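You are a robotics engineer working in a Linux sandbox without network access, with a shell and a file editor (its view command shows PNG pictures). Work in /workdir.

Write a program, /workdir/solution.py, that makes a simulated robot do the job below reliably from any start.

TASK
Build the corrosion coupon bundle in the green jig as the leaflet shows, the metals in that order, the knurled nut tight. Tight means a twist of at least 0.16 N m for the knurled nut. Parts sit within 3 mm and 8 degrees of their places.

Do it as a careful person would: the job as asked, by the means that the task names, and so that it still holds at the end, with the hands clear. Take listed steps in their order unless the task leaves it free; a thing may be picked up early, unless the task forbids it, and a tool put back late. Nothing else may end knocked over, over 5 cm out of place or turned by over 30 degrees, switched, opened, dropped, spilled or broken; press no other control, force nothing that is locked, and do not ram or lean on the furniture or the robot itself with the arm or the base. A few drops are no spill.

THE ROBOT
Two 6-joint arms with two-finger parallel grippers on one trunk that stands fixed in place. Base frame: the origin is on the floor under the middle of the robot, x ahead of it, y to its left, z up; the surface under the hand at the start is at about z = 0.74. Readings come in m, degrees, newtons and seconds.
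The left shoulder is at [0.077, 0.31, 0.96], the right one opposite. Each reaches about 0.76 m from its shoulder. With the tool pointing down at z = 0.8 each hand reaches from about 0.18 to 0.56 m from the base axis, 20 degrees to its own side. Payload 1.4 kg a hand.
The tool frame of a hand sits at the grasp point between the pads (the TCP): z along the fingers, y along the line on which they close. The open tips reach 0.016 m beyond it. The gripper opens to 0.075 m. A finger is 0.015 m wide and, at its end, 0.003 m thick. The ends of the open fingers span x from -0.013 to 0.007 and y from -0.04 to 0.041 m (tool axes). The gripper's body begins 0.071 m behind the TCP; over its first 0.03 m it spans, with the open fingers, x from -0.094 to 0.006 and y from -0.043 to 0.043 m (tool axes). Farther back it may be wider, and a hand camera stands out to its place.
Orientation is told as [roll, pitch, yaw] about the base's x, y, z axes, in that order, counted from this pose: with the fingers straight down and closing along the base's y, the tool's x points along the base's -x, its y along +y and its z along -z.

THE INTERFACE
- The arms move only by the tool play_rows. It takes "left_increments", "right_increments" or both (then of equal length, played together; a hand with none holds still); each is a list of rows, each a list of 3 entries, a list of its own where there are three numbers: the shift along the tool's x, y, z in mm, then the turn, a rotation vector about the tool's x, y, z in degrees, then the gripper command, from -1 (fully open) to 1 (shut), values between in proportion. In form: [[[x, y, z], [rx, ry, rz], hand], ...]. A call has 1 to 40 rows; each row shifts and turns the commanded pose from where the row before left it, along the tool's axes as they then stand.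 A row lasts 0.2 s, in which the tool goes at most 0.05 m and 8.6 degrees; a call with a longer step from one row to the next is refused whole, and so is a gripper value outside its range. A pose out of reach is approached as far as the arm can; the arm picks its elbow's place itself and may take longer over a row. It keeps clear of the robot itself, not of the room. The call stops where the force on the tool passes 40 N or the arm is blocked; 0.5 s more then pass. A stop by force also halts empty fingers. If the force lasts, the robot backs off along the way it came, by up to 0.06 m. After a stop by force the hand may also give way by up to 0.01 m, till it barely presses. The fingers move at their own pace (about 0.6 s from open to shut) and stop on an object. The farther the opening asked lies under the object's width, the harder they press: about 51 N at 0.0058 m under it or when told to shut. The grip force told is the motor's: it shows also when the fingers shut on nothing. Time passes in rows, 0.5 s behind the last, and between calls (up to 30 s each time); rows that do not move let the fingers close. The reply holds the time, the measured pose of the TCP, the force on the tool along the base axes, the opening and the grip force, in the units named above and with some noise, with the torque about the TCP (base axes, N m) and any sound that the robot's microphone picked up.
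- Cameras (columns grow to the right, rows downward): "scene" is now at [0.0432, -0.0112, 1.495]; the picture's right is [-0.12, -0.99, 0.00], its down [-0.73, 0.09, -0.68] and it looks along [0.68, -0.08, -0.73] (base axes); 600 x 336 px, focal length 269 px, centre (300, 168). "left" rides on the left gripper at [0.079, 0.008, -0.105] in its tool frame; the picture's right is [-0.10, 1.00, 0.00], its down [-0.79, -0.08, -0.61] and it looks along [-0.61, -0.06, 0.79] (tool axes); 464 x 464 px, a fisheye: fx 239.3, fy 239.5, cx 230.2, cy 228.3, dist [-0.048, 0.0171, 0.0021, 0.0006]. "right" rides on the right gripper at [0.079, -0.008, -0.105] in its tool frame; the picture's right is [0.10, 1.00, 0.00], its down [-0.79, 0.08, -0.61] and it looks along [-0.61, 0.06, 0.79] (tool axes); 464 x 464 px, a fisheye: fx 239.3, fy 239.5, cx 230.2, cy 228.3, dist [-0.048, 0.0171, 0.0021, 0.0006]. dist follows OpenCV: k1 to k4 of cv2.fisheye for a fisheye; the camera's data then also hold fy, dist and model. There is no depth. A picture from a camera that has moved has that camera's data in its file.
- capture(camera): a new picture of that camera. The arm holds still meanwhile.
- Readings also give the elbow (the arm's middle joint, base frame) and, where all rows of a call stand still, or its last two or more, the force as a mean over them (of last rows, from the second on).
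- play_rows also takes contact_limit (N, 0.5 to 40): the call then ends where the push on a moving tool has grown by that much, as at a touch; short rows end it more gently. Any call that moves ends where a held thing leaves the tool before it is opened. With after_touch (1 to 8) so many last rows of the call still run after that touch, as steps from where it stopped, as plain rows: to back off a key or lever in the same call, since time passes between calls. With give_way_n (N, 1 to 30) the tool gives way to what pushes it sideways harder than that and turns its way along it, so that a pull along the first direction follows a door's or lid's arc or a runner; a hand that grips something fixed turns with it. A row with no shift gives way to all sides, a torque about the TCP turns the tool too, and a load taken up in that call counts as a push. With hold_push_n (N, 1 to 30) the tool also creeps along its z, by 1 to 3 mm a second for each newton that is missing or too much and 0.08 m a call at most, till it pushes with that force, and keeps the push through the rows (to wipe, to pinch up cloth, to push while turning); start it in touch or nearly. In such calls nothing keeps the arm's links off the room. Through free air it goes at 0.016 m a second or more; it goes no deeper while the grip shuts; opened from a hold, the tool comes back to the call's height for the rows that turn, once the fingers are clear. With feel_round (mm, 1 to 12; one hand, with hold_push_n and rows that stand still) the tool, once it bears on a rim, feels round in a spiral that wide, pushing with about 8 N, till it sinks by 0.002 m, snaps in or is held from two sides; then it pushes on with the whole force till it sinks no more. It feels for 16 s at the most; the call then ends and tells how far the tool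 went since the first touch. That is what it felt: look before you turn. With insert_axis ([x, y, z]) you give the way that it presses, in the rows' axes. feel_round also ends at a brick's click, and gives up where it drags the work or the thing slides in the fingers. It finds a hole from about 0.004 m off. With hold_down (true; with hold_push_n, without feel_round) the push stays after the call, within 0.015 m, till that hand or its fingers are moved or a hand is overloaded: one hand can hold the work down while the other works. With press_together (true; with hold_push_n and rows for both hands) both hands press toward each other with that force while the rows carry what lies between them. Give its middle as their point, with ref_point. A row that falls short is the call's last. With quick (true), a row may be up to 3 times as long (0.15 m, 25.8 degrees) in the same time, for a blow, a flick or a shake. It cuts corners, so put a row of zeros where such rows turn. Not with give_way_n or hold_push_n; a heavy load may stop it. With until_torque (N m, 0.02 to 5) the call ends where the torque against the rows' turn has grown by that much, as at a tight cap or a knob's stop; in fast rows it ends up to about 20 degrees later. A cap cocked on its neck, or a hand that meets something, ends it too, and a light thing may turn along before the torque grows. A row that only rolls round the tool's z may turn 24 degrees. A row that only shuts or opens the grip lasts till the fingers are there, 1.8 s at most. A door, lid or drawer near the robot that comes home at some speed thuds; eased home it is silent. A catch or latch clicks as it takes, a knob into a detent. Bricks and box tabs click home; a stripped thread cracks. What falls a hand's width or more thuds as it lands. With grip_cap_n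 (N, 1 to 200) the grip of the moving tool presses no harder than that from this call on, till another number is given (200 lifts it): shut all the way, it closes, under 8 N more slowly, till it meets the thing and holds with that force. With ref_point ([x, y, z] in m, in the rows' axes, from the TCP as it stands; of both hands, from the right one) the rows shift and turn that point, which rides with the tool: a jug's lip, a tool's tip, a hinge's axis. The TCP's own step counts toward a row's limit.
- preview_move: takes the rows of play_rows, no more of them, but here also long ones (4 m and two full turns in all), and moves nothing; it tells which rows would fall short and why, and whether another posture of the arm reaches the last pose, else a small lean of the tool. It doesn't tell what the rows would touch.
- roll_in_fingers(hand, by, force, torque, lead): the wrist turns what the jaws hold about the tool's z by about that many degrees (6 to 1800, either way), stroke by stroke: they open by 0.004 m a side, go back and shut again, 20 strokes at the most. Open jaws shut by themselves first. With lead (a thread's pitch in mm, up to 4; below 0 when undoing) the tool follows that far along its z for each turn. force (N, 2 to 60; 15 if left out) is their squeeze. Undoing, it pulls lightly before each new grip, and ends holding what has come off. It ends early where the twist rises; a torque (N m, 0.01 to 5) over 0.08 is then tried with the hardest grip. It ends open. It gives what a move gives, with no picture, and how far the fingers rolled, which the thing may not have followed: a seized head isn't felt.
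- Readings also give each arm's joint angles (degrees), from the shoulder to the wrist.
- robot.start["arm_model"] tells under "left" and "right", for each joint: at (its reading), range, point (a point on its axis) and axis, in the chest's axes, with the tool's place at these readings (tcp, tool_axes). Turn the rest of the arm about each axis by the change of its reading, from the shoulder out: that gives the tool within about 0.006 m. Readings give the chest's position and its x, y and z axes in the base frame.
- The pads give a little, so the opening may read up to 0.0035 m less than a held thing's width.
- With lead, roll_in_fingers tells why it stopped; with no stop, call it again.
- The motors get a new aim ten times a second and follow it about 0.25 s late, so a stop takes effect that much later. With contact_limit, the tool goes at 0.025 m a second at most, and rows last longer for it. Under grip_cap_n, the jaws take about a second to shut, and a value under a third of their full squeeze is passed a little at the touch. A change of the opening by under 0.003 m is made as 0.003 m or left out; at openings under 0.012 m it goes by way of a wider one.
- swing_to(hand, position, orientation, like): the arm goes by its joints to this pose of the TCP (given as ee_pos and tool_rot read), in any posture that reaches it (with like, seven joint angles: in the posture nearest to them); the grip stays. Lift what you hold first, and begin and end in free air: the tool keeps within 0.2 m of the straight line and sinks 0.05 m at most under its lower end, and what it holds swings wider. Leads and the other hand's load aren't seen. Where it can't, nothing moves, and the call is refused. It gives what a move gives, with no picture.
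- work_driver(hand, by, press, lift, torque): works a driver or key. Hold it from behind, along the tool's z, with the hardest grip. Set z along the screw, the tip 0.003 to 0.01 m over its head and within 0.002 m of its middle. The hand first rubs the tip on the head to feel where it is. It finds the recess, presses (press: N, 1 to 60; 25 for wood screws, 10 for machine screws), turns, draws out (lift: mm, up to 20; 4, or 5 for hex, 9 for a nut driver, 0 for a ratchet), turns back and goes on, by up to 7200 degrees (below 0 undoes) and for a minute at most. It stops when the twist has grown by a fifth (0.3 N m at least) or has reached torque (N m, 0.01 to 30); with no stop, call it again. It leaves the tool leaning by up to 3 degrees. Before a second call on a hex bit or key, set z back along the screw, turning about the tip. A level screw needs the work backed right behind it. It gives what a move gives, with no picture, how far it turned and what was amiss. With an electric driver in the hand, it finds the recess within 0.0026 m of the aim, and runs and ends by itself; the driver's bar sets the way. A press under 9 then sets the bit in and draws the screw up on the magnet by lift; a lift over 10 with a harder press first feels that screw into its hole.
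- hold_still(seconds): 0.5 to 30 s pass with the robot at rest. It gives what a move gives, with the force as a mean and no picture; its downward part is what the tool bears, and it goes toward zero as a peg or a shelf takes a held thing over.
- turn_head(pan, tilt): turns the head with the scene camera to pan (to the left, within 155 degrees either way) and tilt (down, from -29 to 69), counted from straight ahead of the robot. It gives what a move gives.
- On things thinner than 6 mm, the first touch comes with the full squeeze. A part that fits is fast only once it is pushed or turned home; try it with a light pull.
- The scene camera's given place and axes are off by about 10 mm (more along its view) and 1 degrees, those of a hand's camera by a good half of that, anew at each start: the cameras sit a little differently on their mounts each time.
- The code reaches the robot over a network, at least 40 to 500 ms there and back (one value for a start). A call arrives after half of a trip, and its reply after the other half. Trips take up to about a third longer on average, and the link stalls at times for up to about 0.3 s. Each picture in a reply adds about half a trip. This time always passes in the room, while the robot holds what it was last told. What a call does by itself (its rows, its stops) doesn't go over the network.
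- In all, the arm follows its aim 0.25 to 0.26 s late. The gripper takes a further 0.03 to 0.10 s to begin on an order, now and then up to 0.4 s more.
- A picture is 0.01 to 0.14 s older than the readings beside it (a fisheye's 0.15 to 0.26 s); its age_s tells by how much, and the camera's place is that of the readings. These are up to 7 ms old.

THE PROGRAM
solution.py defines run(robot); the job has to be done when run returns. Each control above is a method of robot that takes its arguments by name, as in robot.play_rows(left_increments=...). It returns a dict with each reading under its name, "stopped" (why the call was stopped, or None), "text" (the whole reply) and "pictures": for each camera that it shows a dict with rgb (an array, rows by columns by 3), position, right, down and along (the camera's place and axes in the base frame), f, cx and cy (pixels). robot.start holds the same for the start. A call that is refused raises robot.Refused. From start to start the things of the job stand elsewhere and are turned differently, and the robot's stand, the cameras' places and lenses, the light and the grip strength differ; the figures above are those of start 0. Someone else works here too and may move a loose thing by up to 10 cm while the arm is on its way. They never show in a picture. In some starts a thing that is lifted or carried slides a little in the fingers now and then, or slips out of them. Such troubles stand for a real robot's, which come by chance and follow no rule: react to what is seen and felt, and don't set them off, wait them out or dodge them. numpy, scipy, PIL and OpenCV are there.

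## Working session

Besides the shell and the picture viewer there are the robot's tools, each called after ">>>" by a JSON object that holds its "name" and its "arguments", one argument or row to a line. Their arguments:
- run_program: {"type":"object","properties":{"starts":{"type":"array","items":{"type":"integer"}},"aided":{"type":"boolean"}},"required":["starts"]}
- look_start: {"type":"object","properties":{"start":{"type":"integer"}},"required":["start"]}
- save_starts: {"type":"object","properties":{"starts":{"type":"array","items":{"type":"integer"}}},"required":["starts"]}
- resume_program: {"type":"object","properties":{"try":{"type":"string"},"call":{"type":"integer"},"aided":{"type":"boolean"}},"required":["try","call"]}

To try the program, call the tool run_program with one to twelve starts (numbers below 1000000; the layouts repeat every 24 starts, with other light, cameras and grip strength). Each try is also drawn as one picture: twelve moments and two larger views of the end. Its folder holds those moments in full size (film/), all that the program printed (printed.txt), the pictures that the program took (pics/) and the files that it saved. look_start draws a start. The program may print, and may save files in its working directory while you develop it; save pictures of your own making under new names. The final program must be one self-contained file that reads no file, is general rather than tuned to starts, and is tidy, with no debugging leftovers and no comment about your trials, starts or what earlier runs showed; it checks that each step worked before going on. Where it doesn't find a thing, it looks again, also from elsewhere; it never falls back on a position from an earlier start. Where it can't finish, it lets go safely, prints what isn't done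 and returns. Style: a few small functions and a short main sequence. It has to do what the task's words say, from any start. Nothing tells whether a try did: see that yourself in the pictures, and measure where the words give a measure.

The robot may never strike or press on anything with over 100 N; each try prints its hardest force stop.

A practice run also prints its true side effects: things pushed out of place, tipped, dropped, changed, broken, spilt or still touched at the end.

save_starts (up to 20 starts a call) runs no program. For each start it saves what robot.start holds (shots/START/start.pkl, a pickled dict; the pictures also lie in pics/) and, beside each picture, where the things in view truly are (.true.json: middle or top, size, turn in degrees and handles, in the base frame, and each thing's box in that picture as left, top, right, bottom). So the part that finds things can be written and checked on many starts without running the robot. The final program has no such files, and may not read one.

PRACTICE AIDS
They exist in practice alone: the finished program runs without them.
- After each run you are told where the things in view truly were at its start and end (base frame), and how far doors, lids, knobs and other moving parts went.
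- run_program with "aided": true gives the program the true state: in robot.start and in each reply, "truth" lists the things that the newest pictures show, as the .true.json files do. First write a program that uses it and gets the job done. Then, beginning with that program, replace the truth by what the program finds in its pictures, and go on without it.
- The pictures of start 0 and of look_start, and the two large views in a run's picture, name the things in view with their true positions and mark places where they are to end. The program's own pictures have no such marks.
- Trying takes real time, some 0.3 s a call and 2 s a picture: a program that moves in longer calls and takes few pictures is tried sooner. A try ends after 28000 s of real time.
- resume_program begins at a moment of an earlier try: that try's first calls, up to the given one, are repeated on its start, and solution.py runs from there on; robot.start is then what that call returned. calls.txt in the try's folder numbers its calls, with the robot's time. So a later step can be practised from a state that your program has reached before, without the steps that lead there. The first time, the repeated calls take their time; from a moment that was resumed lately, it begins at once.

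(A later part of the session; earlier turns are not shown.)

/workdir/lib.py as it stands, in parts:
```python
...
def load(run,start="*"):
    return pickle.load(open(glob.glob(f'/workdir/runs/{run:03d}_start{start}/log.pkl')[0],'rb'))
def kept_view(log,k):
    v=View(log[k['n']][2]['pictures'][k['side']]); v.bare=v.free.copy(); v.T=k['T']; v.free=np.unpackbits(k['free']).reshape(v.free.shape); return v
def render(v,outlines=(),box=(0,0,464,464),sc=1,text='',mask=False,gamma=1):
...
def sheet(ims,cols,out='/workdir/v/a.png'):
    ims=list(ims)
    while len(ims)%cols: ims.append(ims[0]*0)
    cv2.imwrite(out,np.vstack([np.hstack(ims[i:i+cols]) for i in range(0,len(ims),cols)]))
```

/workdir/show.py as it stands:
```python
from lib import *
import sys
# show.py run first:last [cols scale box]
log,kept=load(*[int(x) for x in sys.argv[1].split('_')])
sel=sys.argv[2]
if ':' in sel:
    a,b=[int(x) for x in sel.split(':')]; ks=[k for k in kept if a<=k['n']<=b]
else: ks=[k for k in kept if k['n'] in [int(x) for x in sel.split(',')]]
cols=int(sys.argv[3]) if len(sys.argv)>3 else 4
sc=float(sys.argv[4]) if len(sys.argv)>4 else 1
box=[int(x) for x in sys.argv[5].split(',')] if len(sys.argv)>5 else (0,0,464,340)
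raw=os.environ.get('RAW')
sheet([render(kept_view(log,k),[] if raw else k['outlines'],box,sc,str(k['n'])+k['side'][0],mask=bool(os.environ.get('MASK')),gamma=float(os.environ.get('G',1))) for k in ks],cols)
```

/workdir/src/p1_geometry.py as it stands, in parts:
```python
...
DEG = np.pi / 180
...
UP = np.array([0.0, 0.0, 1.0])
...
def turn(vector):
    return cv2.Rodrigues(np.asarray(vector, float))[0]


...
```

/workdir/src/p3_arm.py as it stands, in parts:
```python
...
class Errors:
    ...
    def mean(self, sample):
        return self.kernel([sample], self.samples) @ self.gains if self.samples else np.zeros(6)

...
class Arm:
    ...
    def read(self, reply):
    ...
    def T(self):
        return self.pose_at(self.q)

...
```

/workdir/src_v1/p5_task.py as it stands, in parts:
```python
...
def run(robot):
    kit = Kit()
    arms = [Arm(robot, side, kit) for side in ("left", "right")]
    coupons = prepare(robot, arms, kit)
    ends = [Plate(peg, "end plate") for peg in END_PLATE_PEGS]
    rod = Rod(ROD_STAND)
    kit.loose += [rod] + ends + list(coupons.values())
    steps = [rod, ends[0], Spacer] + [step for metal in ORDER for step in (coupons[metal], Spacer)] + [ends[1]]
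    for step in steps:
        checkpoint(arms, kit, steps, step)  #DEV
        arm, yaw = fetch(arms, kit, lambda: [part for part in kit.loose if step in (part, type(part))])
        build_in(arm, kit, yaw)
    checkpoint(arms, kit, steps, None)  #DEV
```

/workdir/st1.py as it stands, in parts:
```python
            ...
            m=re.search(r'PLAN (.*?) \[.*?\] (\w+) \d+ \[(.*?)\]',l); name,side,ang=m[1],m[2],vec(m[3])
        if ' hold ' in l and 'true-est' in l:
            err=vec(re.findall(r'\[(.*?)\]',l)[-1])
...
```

```bash
cd /workdir && cat > st2.py <<'EOF'
from lib import *
import re,sys,collections
def vec(s): return np.array([float(x) for x in s.split()])
S=collections.defaultdict(list); O=collections.defaultdict(list)
for d in sorted(glob.glob(f'runs/{int(sys.argv[1]):03d}_start*')):
    L=open(d+'/notes.txt').read().splitlines()
    for i,l in enumerate(L):
        if ' PLAN ' in l:
            m=re.search(r'PLAN (.*?) \[(.*?)\] (\w+) \d+ \[(.*?)\]',l); name,place,side,ang=m[1],vec(m[2]),m[3],vec(m[4]); first=True; k=0; eg=None
        if ' hold ' in l and 'true-est' in l:
            err=vec(re.findall(r'\[(.*?)\]',l)[-1])
            if eg is None and ' PLAN ' in ''.join(L[max(0,i-25):i]): eg=err
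        if ' over ' in l:
            over=vec(re.findall(r'\[(.*?)\]',l)[1]); O[min(k,2)].append(over); k+=1
            if first:
                first=False
                e=turn(-UP*ang[2]*DEG)@err; g=turn(-UP*ang[1]*DEG)@eg if eg is not None else e*np.nan
                kind=('plate' if 'plate' in name or 'coupon' in name else name)+(' table' if place[2]<8 else '')
                S[kind].append(np.r_[ang[0],e,g])
for k,v in S.items():
    v=np.array(v); print(k,len(v))
    for lo,hi in((0,13),(13,22),(22,40)):
        s=v[(v[:,0]>lo)&(v[:,0]<=hi)]
        if len(s): print('  lean',lo,hi,len(s),'mean',np.nanmean(s[:,1:],0),'sd',np.nanstd(s[:,1:],0))
for k,v in O.items(): print('over',k,len(v),np.mean(v,0),np.std(v,0))
EOF
python st2.py 18; grep -h SEATED runs/018_start*/notes.txt | awk '{print $3,$4,$5}' | sed 's/ true-est//; s/ coupon//; s/end plate/end/; s/knurled //; s/tie //' | awk '{a[$1]=a[$1]" "$2} END{for(k in a) print k,a[k]}'; grep -h colours runs/018_start*/notes.txt
```

```text
tie rod table 11
  lean 0 13 4 mean [-0.2  0.2 -0.3 -0.1  0.2  0. ] sd [0.5 0.5 0.6 0.1 0.2 0. ]
  lean 13 22 6 mean [ 0.1 -0.3 -0.3  0.2 -0.   0. ] sd [0.4 0.5 0.2 0.4 0.2 0. ]
  lean 22 40 1 mean [ 0.2 -0.6 -0.2  0.3  0.6  0. ] sd [0. 0. 0. 0. 0. 0.]
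plate 52
  lean 0 13 9 mean [-0.9 -0.2  0.4 -0.7 -0.1  0.9] sd [0.4 0.2 0.4 0.5 0.3 0.2]
  lean 13 22 26 mean [-1.  -0.2  0.5 -0.8 -0.   0.9] sd [0.6 0.3 0.3 0.4 0.3 0.2]
  lean 22 40 17 mean [-1.6 -0.1  0.5 -1.2  0.1  0.9] sd [1.1 0.3 0.5 1.1 0.4 0.3]
spacer table 52
  lean 0 13 8 mean [ 0.1 -0.1 -0.7  0.2 -0.  -1.1] sd [0.4 0.5 0.4 0.5 0.5 0.7]
  lean 13 22 26 mean [ 1.  -0.3 -1.2  0.6  0.1 -1.2] sd [0.7 0.4 0.4 0.9 1.6 0.9]
  lean 22 40 18 mean [ 1.3  0.1 -1.1  1.5  0.2 -0.6] sd [0.7 1.  0.4 0.9 1.5 0.9]
knurled nut table 6
  lean 13 22 4 mean [ 0.9 -0.3 -0.5  0.7 -0.2 -0.4] sd [0.2 0.2 0.  0.7 0.5 0.5]
  lean 22 40 2 mean [ 0.9 -0.6 -0.7  0.6 -0.  -0.2] sd [0.9 0.  0.7 0.2 0.  0.1]
plate table 7
  lean 0 13 7 mean [ 0.1 -0.3 -0.3  1.   0.1 -0.9] sd [0.3 0.4 0.5 0.6 0.7 0.4]
over 0 128 [-0.  -0.2  1.1] [1.9 1.8 1.8]
over 1 102 [-0.5 -0.1  1.7] [1.  1.1 1.6]
over 2 117 [-0.6  0.1  2.6] [1.1 1.  2.2]
end  0.75 0.82 0.84 0.86 0.87 0.61 0.75 0.75 0.65 0.7 0.82 0.72 0.74 0.85 0.67 0.81 0.84
spacer  0.75 0.75 0.83 0.75 0.63 0.65 0.82 0.78 0.73 0.75 0.68 0.63 0.77 0.73 0.82 0.75 0.83 0.77 0.73 0.68 0.77 0.72 0.8 0.75 0.65 0.67 0.75 0.75 0.8 0.67 0.75 0.75 0.93 0.77 0.73 0.68 0.68 0.77 0.78 0.73 0.67 0.75 0.65 0.65 0.83 0.92 0.75 0.87 0.82 0.77 0.82 0.77
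rod  0.9 0.79 0.89 0.73 0.94 0.76 0.81 0.87 0.89 0.84 0.87
nut  0.9 0.95 0.87 0.82 0.85 0.92
aluminium  0.82 0.67 0.65 0.68 0.71 0.58 0.73
lead  0.77 0.53 0.63 0.54 0.68 0.63 0.4 0.61 0.71
copper  0.7 0.54 0.69 0.71 0.61 0.67 0.63 0.65 0.62 0.64
iron  0.87 0.63 0.83 0.51 0.51 0.54 0.79
brass  0.75 0.66 0.71 0.65 0.74 0.59 0.7 0.67 0.74
[30] colours [-4.6 -0.1 47.1 -8.4 11.4] [-10.3 -10.8  45.   -7.   50.6] [ -42.1 -119.5  -42.6   12.4  -15.9]
[29] colours [-2.6  2.1 40.2 -0.5  8.6] [-8.8 -7.1 46.8 -1.1 50.4] [ -44.9 -121.2  -41.4    0.7  -12.8]
[30] colours [-4.  -2.3 43.  -0.8 11.2] [-9.2 -9.8 45.7 -0.2 67.2] [ -43.3 -120.5  -43.4    7.4   -8.4]
[30] colours [-3.4 -3.1 41.2 -8.2 11.8] [-11.7  -9.7  39.   -6.3  58.9] [ -46.4 -119.6  -38.8   12.1  -16.3]
[30] colours [ -4.5  -2.1  38.5 -15.8   8.3] [-7.2 -7.8 35.2 -5.6 59.8] [ -49.3 -116.9  -30.5   23.5  -11.1]
[30] colours [-4.7 -3.1 38.3 -6.7 14.2] [-11.2 -10.2  38.5  -4.4  66.9] [ -55.9 -122.   -49.    11.5  -19.4]
[30] colours [-5.  -3.8 42.4 -3.5 16.4] [-10.3  -7.7  43.5  -5.3  71. ] [ -57.3 -133.5  -42.1    6.9  -16.8]
[30] colours [-4.2 -0.7 24.2 -1.  11.1] [-8.6 -6.9 44.4 -4.1 63. ] [ -39.2 -120.   -24.2    3.4  -10. ]
[30] colours [-4.6 -1.5 41.4 -1.8 14.9] [-10.5  -9.7  44.8  -3.8  64.2] [ -50.9 -126.5  -38.5    8.4  -18.4]
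[30] colours [ -5.4  -3.8  42.9 -17.7   9.6] [-10.1  -9.9  45.4  -9.8  66.3] [ -48.4 -125.9  -36.5   23.1  -13.7]
[30] colours [-4.3 -2.8 41.8 -9.4 12.5] [-10.6 -10.5  39.9  -4.7  59.3] [ -48.7 -122.2  -41.4   13.3  -15.2]
[30] colours [-4.4 -1.3 48.1 -6.4 11.3] [-9.2 -7.5 45.6 -5.4 47.9] [ -40.1 -121.4  -43.3    7.8  -14.8]
```

```bash
cd /workdir && grep OK /tmp/st1.txt | awk '{print}' | grep -v "tie ro" | cut -c1-170 | awk 'NR%3==0' | head -42; grep -h "hover" runs/018_start*/notes.txt | head -0
```

```text
_s0 111 copper l 30 0 OK  err [-0.6  0.1  0.6] over [ 1.2 -1.1  7.9] | [ -2.6   1.9 -15. ]-1
_s0 187 spacer r 18 1 OK  err [-0.3 -0.5  0.4] over [ 0.4 -0.2  3.6] | [-1.4  0.6 -5.5]1 [-2.2  0.  -8.3]2 [ -1.8   0.3 -10. ]2
_s0 271 iron c l 30 1 OK  err [-1.3 -0.3  0.6] over [-1.   0.2 -0.1] | [ 0.5  0.1 -0.2]-2 [ 1.4 -0.2 -0.6]2 [ 1.  -0.7 -2.5]0 [ 1.1 -1.2 -2.8]2 [ 1.  -1.3 -5.1]1 [ 1.7 -0
_s0 392 spacer r 18 2 OK  err [ 0.3 -0.1  0.2] over [-0.1 -0.5  4.8] | [ 1.3  0.8 -5.2]2 [ 1.5  0.4 -6.7]2 [  0.3   0.9 -10.1]1 [  1.    0.6 -12. ]2
_s1 79 end pl r 18 1 OK  err [-1.5  0.1  0.2] over [-0.8 -0.2  3.3] | [ 1.2  0.7 -3.4]1 [ 0.7  0.2 -7.5]-0 [ 1.6  1.  -7.8]1 [  0.6   0.6 -10.7]-1
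_s1 175 spacer r 18 1 OK  err [-0.3 -0.5 -0.1] over [-0.5 -0.4  2.1] | [-0.1  0.5 -3.5]0 [-0.1  0.1 -6.4]0 [ 0.1  0.1 -6.7]-2 [-0.1  0.6 -9. ]0
_s1 257 brass  l 21 1 OK  err [-1.5 -0.5  0.9] over [-0.8  0.2  0.6] | [ 0.4 -0.6 -0.3]-1 [ 1.8 -1.1 -0.1]1 [ 0.5 -0.9 -3.2]1 [ 1.  -0.4 -4.9]0 [ 1.5 -1.  -5.4]2 [ 0.6 -0
_s1 340 spacer r 30 0 OK  err [ 1.6  1.1 -1.3] over [0.4 0.5 3.3] | [-2.5 -1.7 -7. ]1 [-2.3 -1.3 -7.8]2 [-2.  -0.9 -8.8]1 [ -2.6  -0.8 -12. ]2
_s1 446 end pl r 18 1 OK  err [-1.2 -0.5  0.8] over [-0.1 -0.8  4.7] | [-0.3  1.6 -6.1]2 [-0.3  1.5 -8.6]0 [ -0.2   1.8 -10.4]1 [  0.1   1.9 -11.4]2
s10 98 spacer l 18 0 OK  err [ 0.5 -0.2 -1.3] over [ 0.3  0.8 -0.7] | [-0.9 -0.2 -2.3]0 [-0.5 -0.7 -2.5]-1 [-1.6  0.1 -5.7]0
s10 181 lead c l 18 1 OK  err [-0.8 -0.6  0.7] over [ 0.5 -0.4  6.8] | [ -0.8   0.6 -11.4]0 [ -0.5  -0.  -12.4]0
s10 268 spacer r 27 0 OK  err [ 1.  -0.  -0.8] over [-0.8 -0.3 -0.2] | [ 0.1 -0.8 -3.2]1 [ 0.5 -0.7 -4.2]2 [ 0.9 -0.6 -6. ]2
s13 133 copper r 6 0 OK  err [ 0.2 -0.1 -0.2] over [-0.   0.2  0.7] | [ 0.4  0.  -2. ]0 [ 0.4 -0.2 -4.2]1 [ 0.6  0.1 -5.2]1 [ 0.5 -0.4 -7.7]0
s13 211 spacer r 24 0 OK  err [ 1.6  0.1 -1.1] over [-1.6 -0.3  3.1] | [ 1.   0.7 -6.7]0 [ 1.9  0.4 -7.4]2 [ 1.5  0.8 -9.3]1
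s13 360 iron c r 33 6 OK  err [-2.8 -0.   0.4] over [0.2 1.1 3.1] | [ 1.1 -0.4 -3.8]3 [ 2.9  0.5 -4. ]4 [ 4.2  1.  -4.1]4 [ 3.6 -0.4 -9.2]1 [  2.4  -0.6 -11.9]0
s16 76 end pl r 24 0 OK  err [-1.2 -0.2  1. ] over [-0.1 -0.7  2.5] | [ 0.6  1.  -1.6]1 [ 0.7  1.2 -3.5]1 [ 0.2  1.3 -5.9]1 [-0.8  1.  -8.5]2
s16 157 spacer r 21 0 OK  err [ 1.3 -0.4 -1.4] over [-0.3 -0.6  2.4] | [ 0.5  0.8 -2.3]2 [-0.5  0.3 -6.5]2 [-0.2  1.  -8.7]1
s16 243 brass  l 21 1 OK  err [-1.  -0.1  0.3] over [-0.2 -0.   4.2] | [-0.4  0.2 -6. ]1 [-0.1  0.1 -7.8]1 [-0.2 -0.1 -9.4]-0 [ -0.2   0.5 -12.1]-0
s16 334 spacer l 27 0 OK  err [ 0.9 -0.1 -0.4] over [-0.3 -0.   3.4] | [-0.3  0.5 -5.5]2 [-0.1  0.4 -7.3]2 [ -1.1   0.9 -10.6]1
s16 410 end pl r 24 0 OK  err [-1.2 -0.4  0.6] over [-1.9 -0.8 -0.1] | [2.6 2.2 0.4]0 [ 1.9  1.8 -1.3]3 [ 2.3  1.5 -2.5]2 [ 2.9  1.6 -3.9]1 [ 3.   1.6 -5.2]3 [ 2.   1.7 -
s18 104 spacer r 12 1 OK  err [ 0.2 -0.3 -0.4] over [ 0.6 -1.   4.4] | [-1.8  0.7 -6.3]1 [-1.   1.5 -7. ]1 [-0.9  1.9 -9.4]1 [ -0.5   1.8 -10.8]2
s18 258 lead c r 12 0 OK  err [-0.4 -0.5 -0.8] over [ 0.2 -0.8  1.3] | [-0.4  0.5 -2.7]1 [ 0.3  0.7 -3.4]1 [ 0.3  0.4 -6. ]0 [ 0.4  0.9 -7. ]1
s18 386 spacer r 12 1 OK  err [-0.7 -0.6  0.2] over [-0.4 -0.7  2.8] | [ 0.1  0.1 -4.2]1 [ 0.3  0.2 -6.4]0 [ 0.4  1.  -7.5]1 [ 1.3  1.  -8.6]2
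_s2 74 end pl r 24 0 OK  err [-0.5 -0.6 -0.2] over [-0.7 -0.6  0.7] | [-0.4  0.9 -0.6]1 [ 0.7  1.8 -0.8]1 [ 1.   1.8 -3. ]2 [ 1.4  1.9 -4.3]2 [ 0.6  1.8 -6.8]1
_s2 158 spacer l 21 1 OK  err [ 0.1  0.  -0.2] over [-0.1 -0.   4.2] | [ 0.1 -0.5 -4.8]2 [ 0.6 -1.  -6.2]2 [ 0.1 -1.  -8.4]1 [ 0.8 -1.1 -9.3]1 [  0.5  -1.8 -11.3]2
_s2 238 brass  l 21 1 OK  err [-1.4 -0.2  0. ] over [-0.6 -0.8  5.5] | [ 0.4  0.7 -7.2]1 [ 0.7  0.2 -7.7]2 [ 0.9  0.6 -9.3]2 [  0.6   0.8 -11.5]1
_s2 307 spacer r 24 0 OK  err [ 1.1 -0.  -0.9] over [-0.1 -0.4  1.9] | [ 0.6  0.5 -2.1]1 [-0.1  0.4 -4.6]2 [-0.2  0.1 -6.1]1 [ 0.   0.5 -8.3]1
_s2 377 end pl r 24 0 OK  err [-0.5  0.3  0.6] over [-0.3 -0.4  1.9] | [ 0.   0.8 -2.8]2 [ 0.2  1.  -4.9]2 [ 0.   0.6 -7.2]1 [-0.1  0.6 -9. ]1
_s4 106 spacer l 12 1 OK  err [-0.2  0.8 -0.8] over [-1.2  0.   1.8] | [ 1.3 -0.3 -0.6]1 [ 2.  -0.7 -1.7]0 [ 1.8 -0.2 -4.9]1 [ 1.4 -0.2 -7.3]1 [  1.1  -0.1 -10.3]1
_s4 185 lead c l 12 0 OK  err [-1.1  0.1 -0. ] over [-0.6 -0.2  1.5] | [-0.   0.3 -2.7]0 [ 0.5  0.2 -4.6]0 [ 0.9  0.2 -6. ]0 [ 0.4  0.4 -8.9]0
_s4 274 spacer l 27 0 OK  err [ 0.7 -0.9 -0.8] over [0.  0.4 3.8] | [-0.3 -0.2 -6.4]2 [-0.3 -0.8 -8.6]2 [  0.2  -0.1 -10.8]2
_s4 353 alumin l 12 0 OK  err [-1.   0.2  0.8] over [-0.3  0.8 -0.3] | [ 0.2 -0.4 -0.1]-1 [ 0.  -0.6 -2.9]2 [ 0.2 -0.4 -5.5]0
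_s4 435 knurle r 30 0 OK  err [ 2.1  0.8 -0.8] over [1.2 0.8 8.3] | [ -2.   -0.6 -10.7]1 [ -2.9  -1.5 -13.4]3 [ -1.8  -0.8 -13.6]6
_s5 134 copper r 9 0 OK  err [-0.1 -0.1  0.2] over [-0.3  0.9  3.3] | [ 1.1 -0.  -2.9]1 [-0.3 -0.3 -6.7]0 [ 0.6 -0.7 -7.7]1 [  0.    0.  -10.3]2
_s7 102 spacer r 18 0 OK  err [ 0.4 -0.6 -1.1] over [ 0.6 -0.5  3.1] | [-1.3 -0.1 -5.1]2 [-0.8  0.4 -6.3]2 [-0.2  0.7 -7. ]1 [-0.9  0.8 -9.9]1
_s7 172 lead c l 30 0 OK  err [-1.6  0.   0.2] over [0.1 0.9 2.3] | [ 0.9 -1.1 -1.1]1 [-0.5 -1.1 -4.3]0 [-0.3 -1.1 -6.5]1 [-0.3 -0.9 -7.9]-0
_s7 239 spacer r 18 0 OK  err [ 0.7 -0.4 -1.4] over [0.1 0.  4.4] | [-0.7  0.2 -6.3]2 [-0.5 -0.3 -8.5]2 [-0.3  0.3 -9.2]1 [ -1.2   0.  -13.1]1
_s7 323 alumin l 30 0 OK  err [-1.2 -0.2  0.6] over [0.5 2.3 0.9] | [-0.2 -3.4  0.7]-0 [-1.1 -2.9 -2.8]2 [-1.1 -3.4 -3.4]1 [-1.2 -3.2 -4.7]1 [-2.  -3.3 -8.7]0
_s7 394 knurle r 27 0 OK  err [ 1.1 -0.2 -0.7] over [-0.1 -0.2  2.2] | [-0.2  0.5 -3.3]2 [-0.6  0.2 -6.4]2 [-0.7 -0.6 -8. ]4
```

```bash
cd /workdir && python - <<'EOF'
from lib import *
log,kept=load(18,13)
print(np.array(log[0][2]['arm_model']['left']['range']))
for n in range(366,377):
    name,k,r=log[n]
    if name=='play_rows':
        print(n,len(k['left_increments']),np.array(r['left_ee_pos'])*1000,r['left_tool_rot'],r['left_contact_force'],r['left_moment'],r['left_joint angles'],r['left_width'])
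print(log[373][2]['text']); print(log[373][1]); print(log[372][1])
EOF
grep -n "BROKEN" runs/018_start13/notes.txt; G=0.8 python show.py 18_13 367,369,371,374 4 0.7 0,0,464,464
```

```text
[[-148.  173.]
 [ -88.  118.]
 [   0.    0.]
 [   2.  175.]
 [ -88.   88.]
 [   2.  178.]
 [-118.  118.]]
366 18 [414.9 268.  804.8] [1.2, -33.1, -0.4] [0.0, -0.1, 1.6] [0.04, 0.09, -0.07] [6.7, 15.5, 0.0, 135.2, -3.5, 94.6, 5.3] 0.0243
368 13 [413.8 268.9 762.8] [1.3, -33.3, 0.1] [0.2, 0.0, 2.0] [0.01, 0.05, -0.04] [6.7, 23.8, 0.0, 137.7, -14.5, 95.1, 5.7] 0.0243
370 12 [415.7 266.9 766.7] [1.7, -33.4, -0.5] [-0.8, 0.6, 2.6] [-0.02, 0.08, -0.03] [7.1, 23.3, 0.0, 137.1, -13.4, 95.4, 5.6] 0.0243
372 4 [415.3 266.1 756.2] [1.8, -33.1, -0.5] [-3.3, 1.7, 9.7] [-0.13, 0.11, -0.15] [7.3, 25.6, 0.0, 137.2, -15.6, 95.5, 5.7] 0.0243
373 1 [416.2 264.5 756.7] [1.4, -33.4, -0.4] [-1.3, 0.2, 3.8] [0.0, -0.02, -0.02] [7.4, 25.6, 0.0, 137.2, -15.9, 95.2, 5.9] 0.0122
375 6 [416.3 265.  780. ] [1.3, -33.9, -0.3] [0.2, 0.2, -2.9] [-0.04, -0.03, -0.01] [7.3, 20.4, 0.0, 137.0, -11.0, 95.2, 5.8] 0.0118
376 20 [500.7 -98.7 887. ] [0.6, -33.8, -43.9] [-0.1, -0.6, 1.4] [0.05, 0.04, 0.08] [42.2, 58.5, 0.0, 42.3, 45.4, 89.7, -1.4] 0.0118
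t: 659.5
left_ee_pos: [0.4162, 0.2645, 0.7567]
left_tool_rot: [1.4, -33.4, -0.4]
left_contact_force: [-1.3, 0.2, 3.8]
left_mean force: [-3.27, 1.29, 10.82]
left_moment: [0.0, -0.02, -0.02]
left_width: 0.0122
left_grasp_force: 57.0
left_joint angles: [7.4, 25.6, 0.0, 137.2, -15.9, 95.2, 5.9]
left_elbow: [0.193, 0.2832, 1.198]
right_ee_pos: [0.2663, -0.4735, 1.0613]
right_tool_rot: [-7.3, -9.8, 0.0]
right_contact_force: [0.1, -0.2, -0.5]
right_mean force: [1.01, -0.11, -0.17]
right_moment: [0.02, 0.01, -0.01]
right_width: 0.0566
right_grasp_force: 0.0
right_joint angles: [-34.5, -1.3, 0.0, 86.6, 82.5, 90.5, -33.9]
right_elbow: [0.0719, -0.3079, 1.2239]
left joints allow a turn about the tool's z of: [130.0, -110.0]
chest position: [-0.0001, 0.0002, 0.9599]
chest axes: [[1.0, 0.0, 0.0001], [0.0, 1.0, 0.0], [-0.0001, 0.0, 1.0]]
head pan, tilt: [-0.2, 58.8]
stops so far: 1, the hardest at 40 N
stopped in row 1 (left hand): the force on the tool passed its limit at 40 N (the readings are from after the stop); the commanded pose is now the measured one
{'left_increments': [[[0.0, 0.0, 0.0], [0.0, 0.0, 0.0], 1.0]]}
{'left_increments': [[[1.5015485954602974, -0.20614927901108082, 2.2795568962709205], [0.002579734390318107, 0.0015475871751665978, 0.005279977790275845], 0.36], [[1.5250127118757937, -0.20167990055086626, 2.2603425239112114], [0.002578437052455614, 0.001543220514978168, 0.005281153982520958], 0.36], [[1.5482237285727243, -0.19717748667252843, 2.2408880514231884], [0.002577142672561617, 0.0015388527557140576, 0.005282328988865631], 0.36], [[1.5711791672587196, -0.19264273417463063, 2.221196598930691], [0.0025758512513017456, 0.0015344838991448125, 0.005283502809109813], 0.36]]}
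486:[373] BROKEN OFF stopped in row 1 (left hand): the force on the tool passed its limit at 40 N (the readings are from after the stop); the commanded pose is now the measured one [-88.4 365.5  17.8] [  7.4  25.6 137.2 -15.9  95.3   5.9]
```

View /workdir/v/a.png

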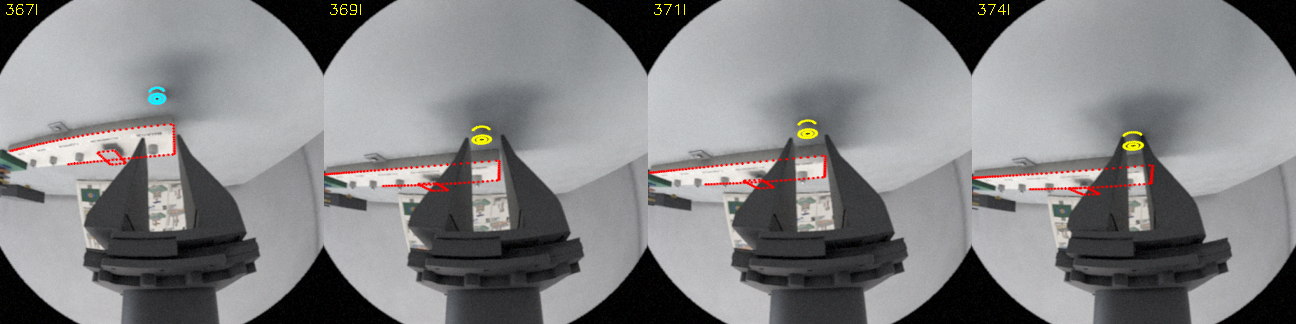

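```bash
cd /workdir && python - <<'EOF'
from lib import *
ims=[]
for s,ns in ((13,[456,472,488]),(18,[155,161,266,408]),(19,[126])):
    log,kept=load(18,s)
    for n in ns:
        k=[k for k in kept if k['n']==n][0]
        print(s,n,[(t['name'][:4],t['centre']) for t in log[n][2]['truth'] if t['name']=='spacer' or (n in(408,126) and 'coupon' in t['name'] and t['centre'][2]<0.745)])
        ims.append(render(kept_view(log,k),k['outlines'][-1:],(150,70,310,230),2,f'{s}:{n}',gamma=0.8))
sheet(ims,4)
EOF
grep -E "stock|PLAN spacer" runs/018_start13/notes.txt | head -20;  grep -E "PLAN spacer" runs/018_start18/notes.txt | head -12
```

```text
13 456 []
13 472 []
13 488 []
18 155 [('spac', [0.456, -0.041, 0.744]), ('spac', [0.658, -0.325, 0.744]), ('spac', [0.41, 0.173, 0.744]), ('spac', [0.628, -0.001, 0.744])]
18 161 [('spac', [0.456, -0.041, 0.744]), ('spac', [0.658, -0.325, 0.744]), ('spac', [0.41, 0.173, 0.744]), ('spac', [0.628, -0.001, 0.744])]
18 266 [('spac', [0.456, -0.041, 0.744]), ('spac', [0.658, -0.325, 0.744]), ('spac', [0.707, -0.04, 0.744]), ('spac', [0.628, -0.001, 0.744])]
18 408 [('iron', [0.402, 0.011, 0.742])]
19 126 [('spac', [0.622, -0.541, 0.744]), ('copp', [0.35, 0.005, 0.742]), ('spac', [0.505, -0.15, 0.768]), ('spac', [0.373, 0.22, 0.744])]
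[15] stock spacer [-189.   290.7   -0. ]
[15] stock spacer [-83.6 368.1   0. ]
[15] stock spacer [-61.3 -57.1  -0. ]
[15] stock spacer [ 85.3 386.    0. ]
[17] stock spacer [81.4 46.3  0. ]
[26] stock knurled nut [ 272.9 -232.4   -0.1]
[74] PLAN spacer [-189.   290.7   -0. ] right 19 [18. 60. 30.]
[137] PLAN spacer [-61.3 -57.1  -0. ] right 20 [18.  0. 30.]
[188] PLAN spacer [81.4 46.3  0. ] right 26 [24.  0. 30.]
[257] PLAN spacer [ 85.3 386.    0. ] left 33 [ 33.   0. -45.]
[364] PLAN spacer [-83.6 368.1   0. ] left 34 [ 33.   0. -45.]
[454] stock spacer [  6.3 -73.6   0. ]
[454] PLAN spacer [  6.3 -73.6   0. ] right 24 [ 15. -90.  30.]
[470] stock spacer [  6.5 -73.7   0. ]
[470] PLAN spacer [  6.5 -73.7   0. ] right 24 [ 15. -90.  30.]
[486] stock spacer [  6.4 -73.8   0.1]
[486] PLAN spacer [  6.4 -73.8   0.1] right 24 [ 15. -90.  30.]
[502] stock spacer [  6.4 -73.8   0. ]
[502] PLAN spacer [  6.4 -73.8   0. ] right 24 [ 15. -90.  30.]
[518] stock spacer [  6.4 -73.8   0.1]
[74] PLAN spacer [-130.3  -98.5   -0. ] right 13 [12. 15. 15.]
[151] PLAN spacer [-48.5  58.9  -0. ] right 21 [ 12. 135.  15.]
[157] PLAN spacer [-49.   59.7   0. ] right 21 [ 12. 135.  15.]
[163] PLAN spacer [-49.   59.6  -0.1] right 21 [ 12. 135.  15.]
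[169] PLAN spacer [-48.9  59.7  -0.1] right 21 [ 12. 135.  15.]
[175] PLAN spacer [-48.8  59.7  -0.1] right 21 [ 12. 135.  15.]
[181] PLAN spacer [-48.9  59.8  -0.1] right 21 [ 12. 135.  15.]
[187] PLAN spacer [-49.   59.7  -0.1] right 21 [ 12. 135.  15.]
[195] PLAN spacer [-95.  272.8  -0. ] right 31 [30. 45. 15.]
[262] PLAN spacer [ 151.5 -224.5   -0.1] right 34 [33.  0. 15.]
[268] PLAN spacer [ 152.9 -229.6   -0. ] right 34 [33.  0. 15.]
[358] PLAN spacer [-159.8  114.5    0. ] right 13 [12. 45. 15.]
```

View /workdir/v/a.png

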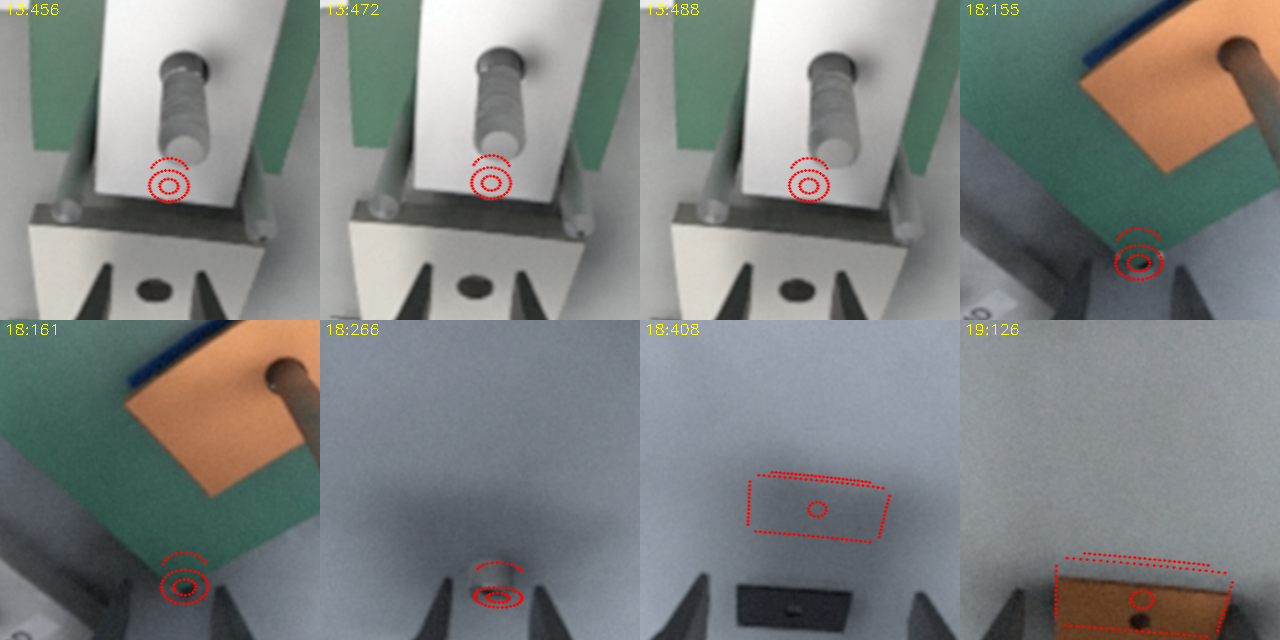

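```bash
cd /workdir && python - <<'EOF'
from lib import *
import json
log,kept=load(18,13)
seen={}
for n,l in enumerate(log[:74]):
    for t in l[2].get('truth') or []:
        if t['name']=='spacer': seen.setdefault(tuple(t['centre']),[]).append(n)
for k,v in seen.items(): print(k,v[:12])
print(log[15][2]['truth'][0])
ks=[k for k in kept if 13<k['n']<31]
ims=[]
for k in ks:
    v=kept_view(log,k)
    ims.append(render(v,[],(0,0,464,464),0.7,str(k['n'])+k['side'][0]+' z%.0f'%(v.T[2,3]*1000)))
sheet(ims,4)
EOF
```

```text
(0.444, -0.156, 0.744) [0, 1, 2, 3, 4, 5, 6, 7, 8, 9, 10, 11]
(0.316, 0.19, 0.744) [0, 1, 2, 3, 4, 5, 6, 7, 8, 9, 10, 11]
(0.421, 0.267, 0.744) [0, 1, 2, 3, 4, 5, 6, 7, 8, 9, 15, 16]
(0.586, -0.053, 0.744) [5, 6, 7, 8, 9, 10, 11, 12, 13, 14, 15, 16]
(0.59, 0.286, 0.744) [7, 8, 9, 10, 11, 12, 13, 14, 15, 16, 17, 18]
(0.511, -0.174, 0.744) [10, 11, 17, 18, 24, 25, 26, 27, 28, 29, 30, 31]
{'name': 'tie rod', 'centre': [0.511, -0.225, 0.79], 'size': [0.013, 0.015, 0.094], 'yaw': -90.0, 'tilt': 0, 'foot_top_z': [0.743, 0.837]}
```

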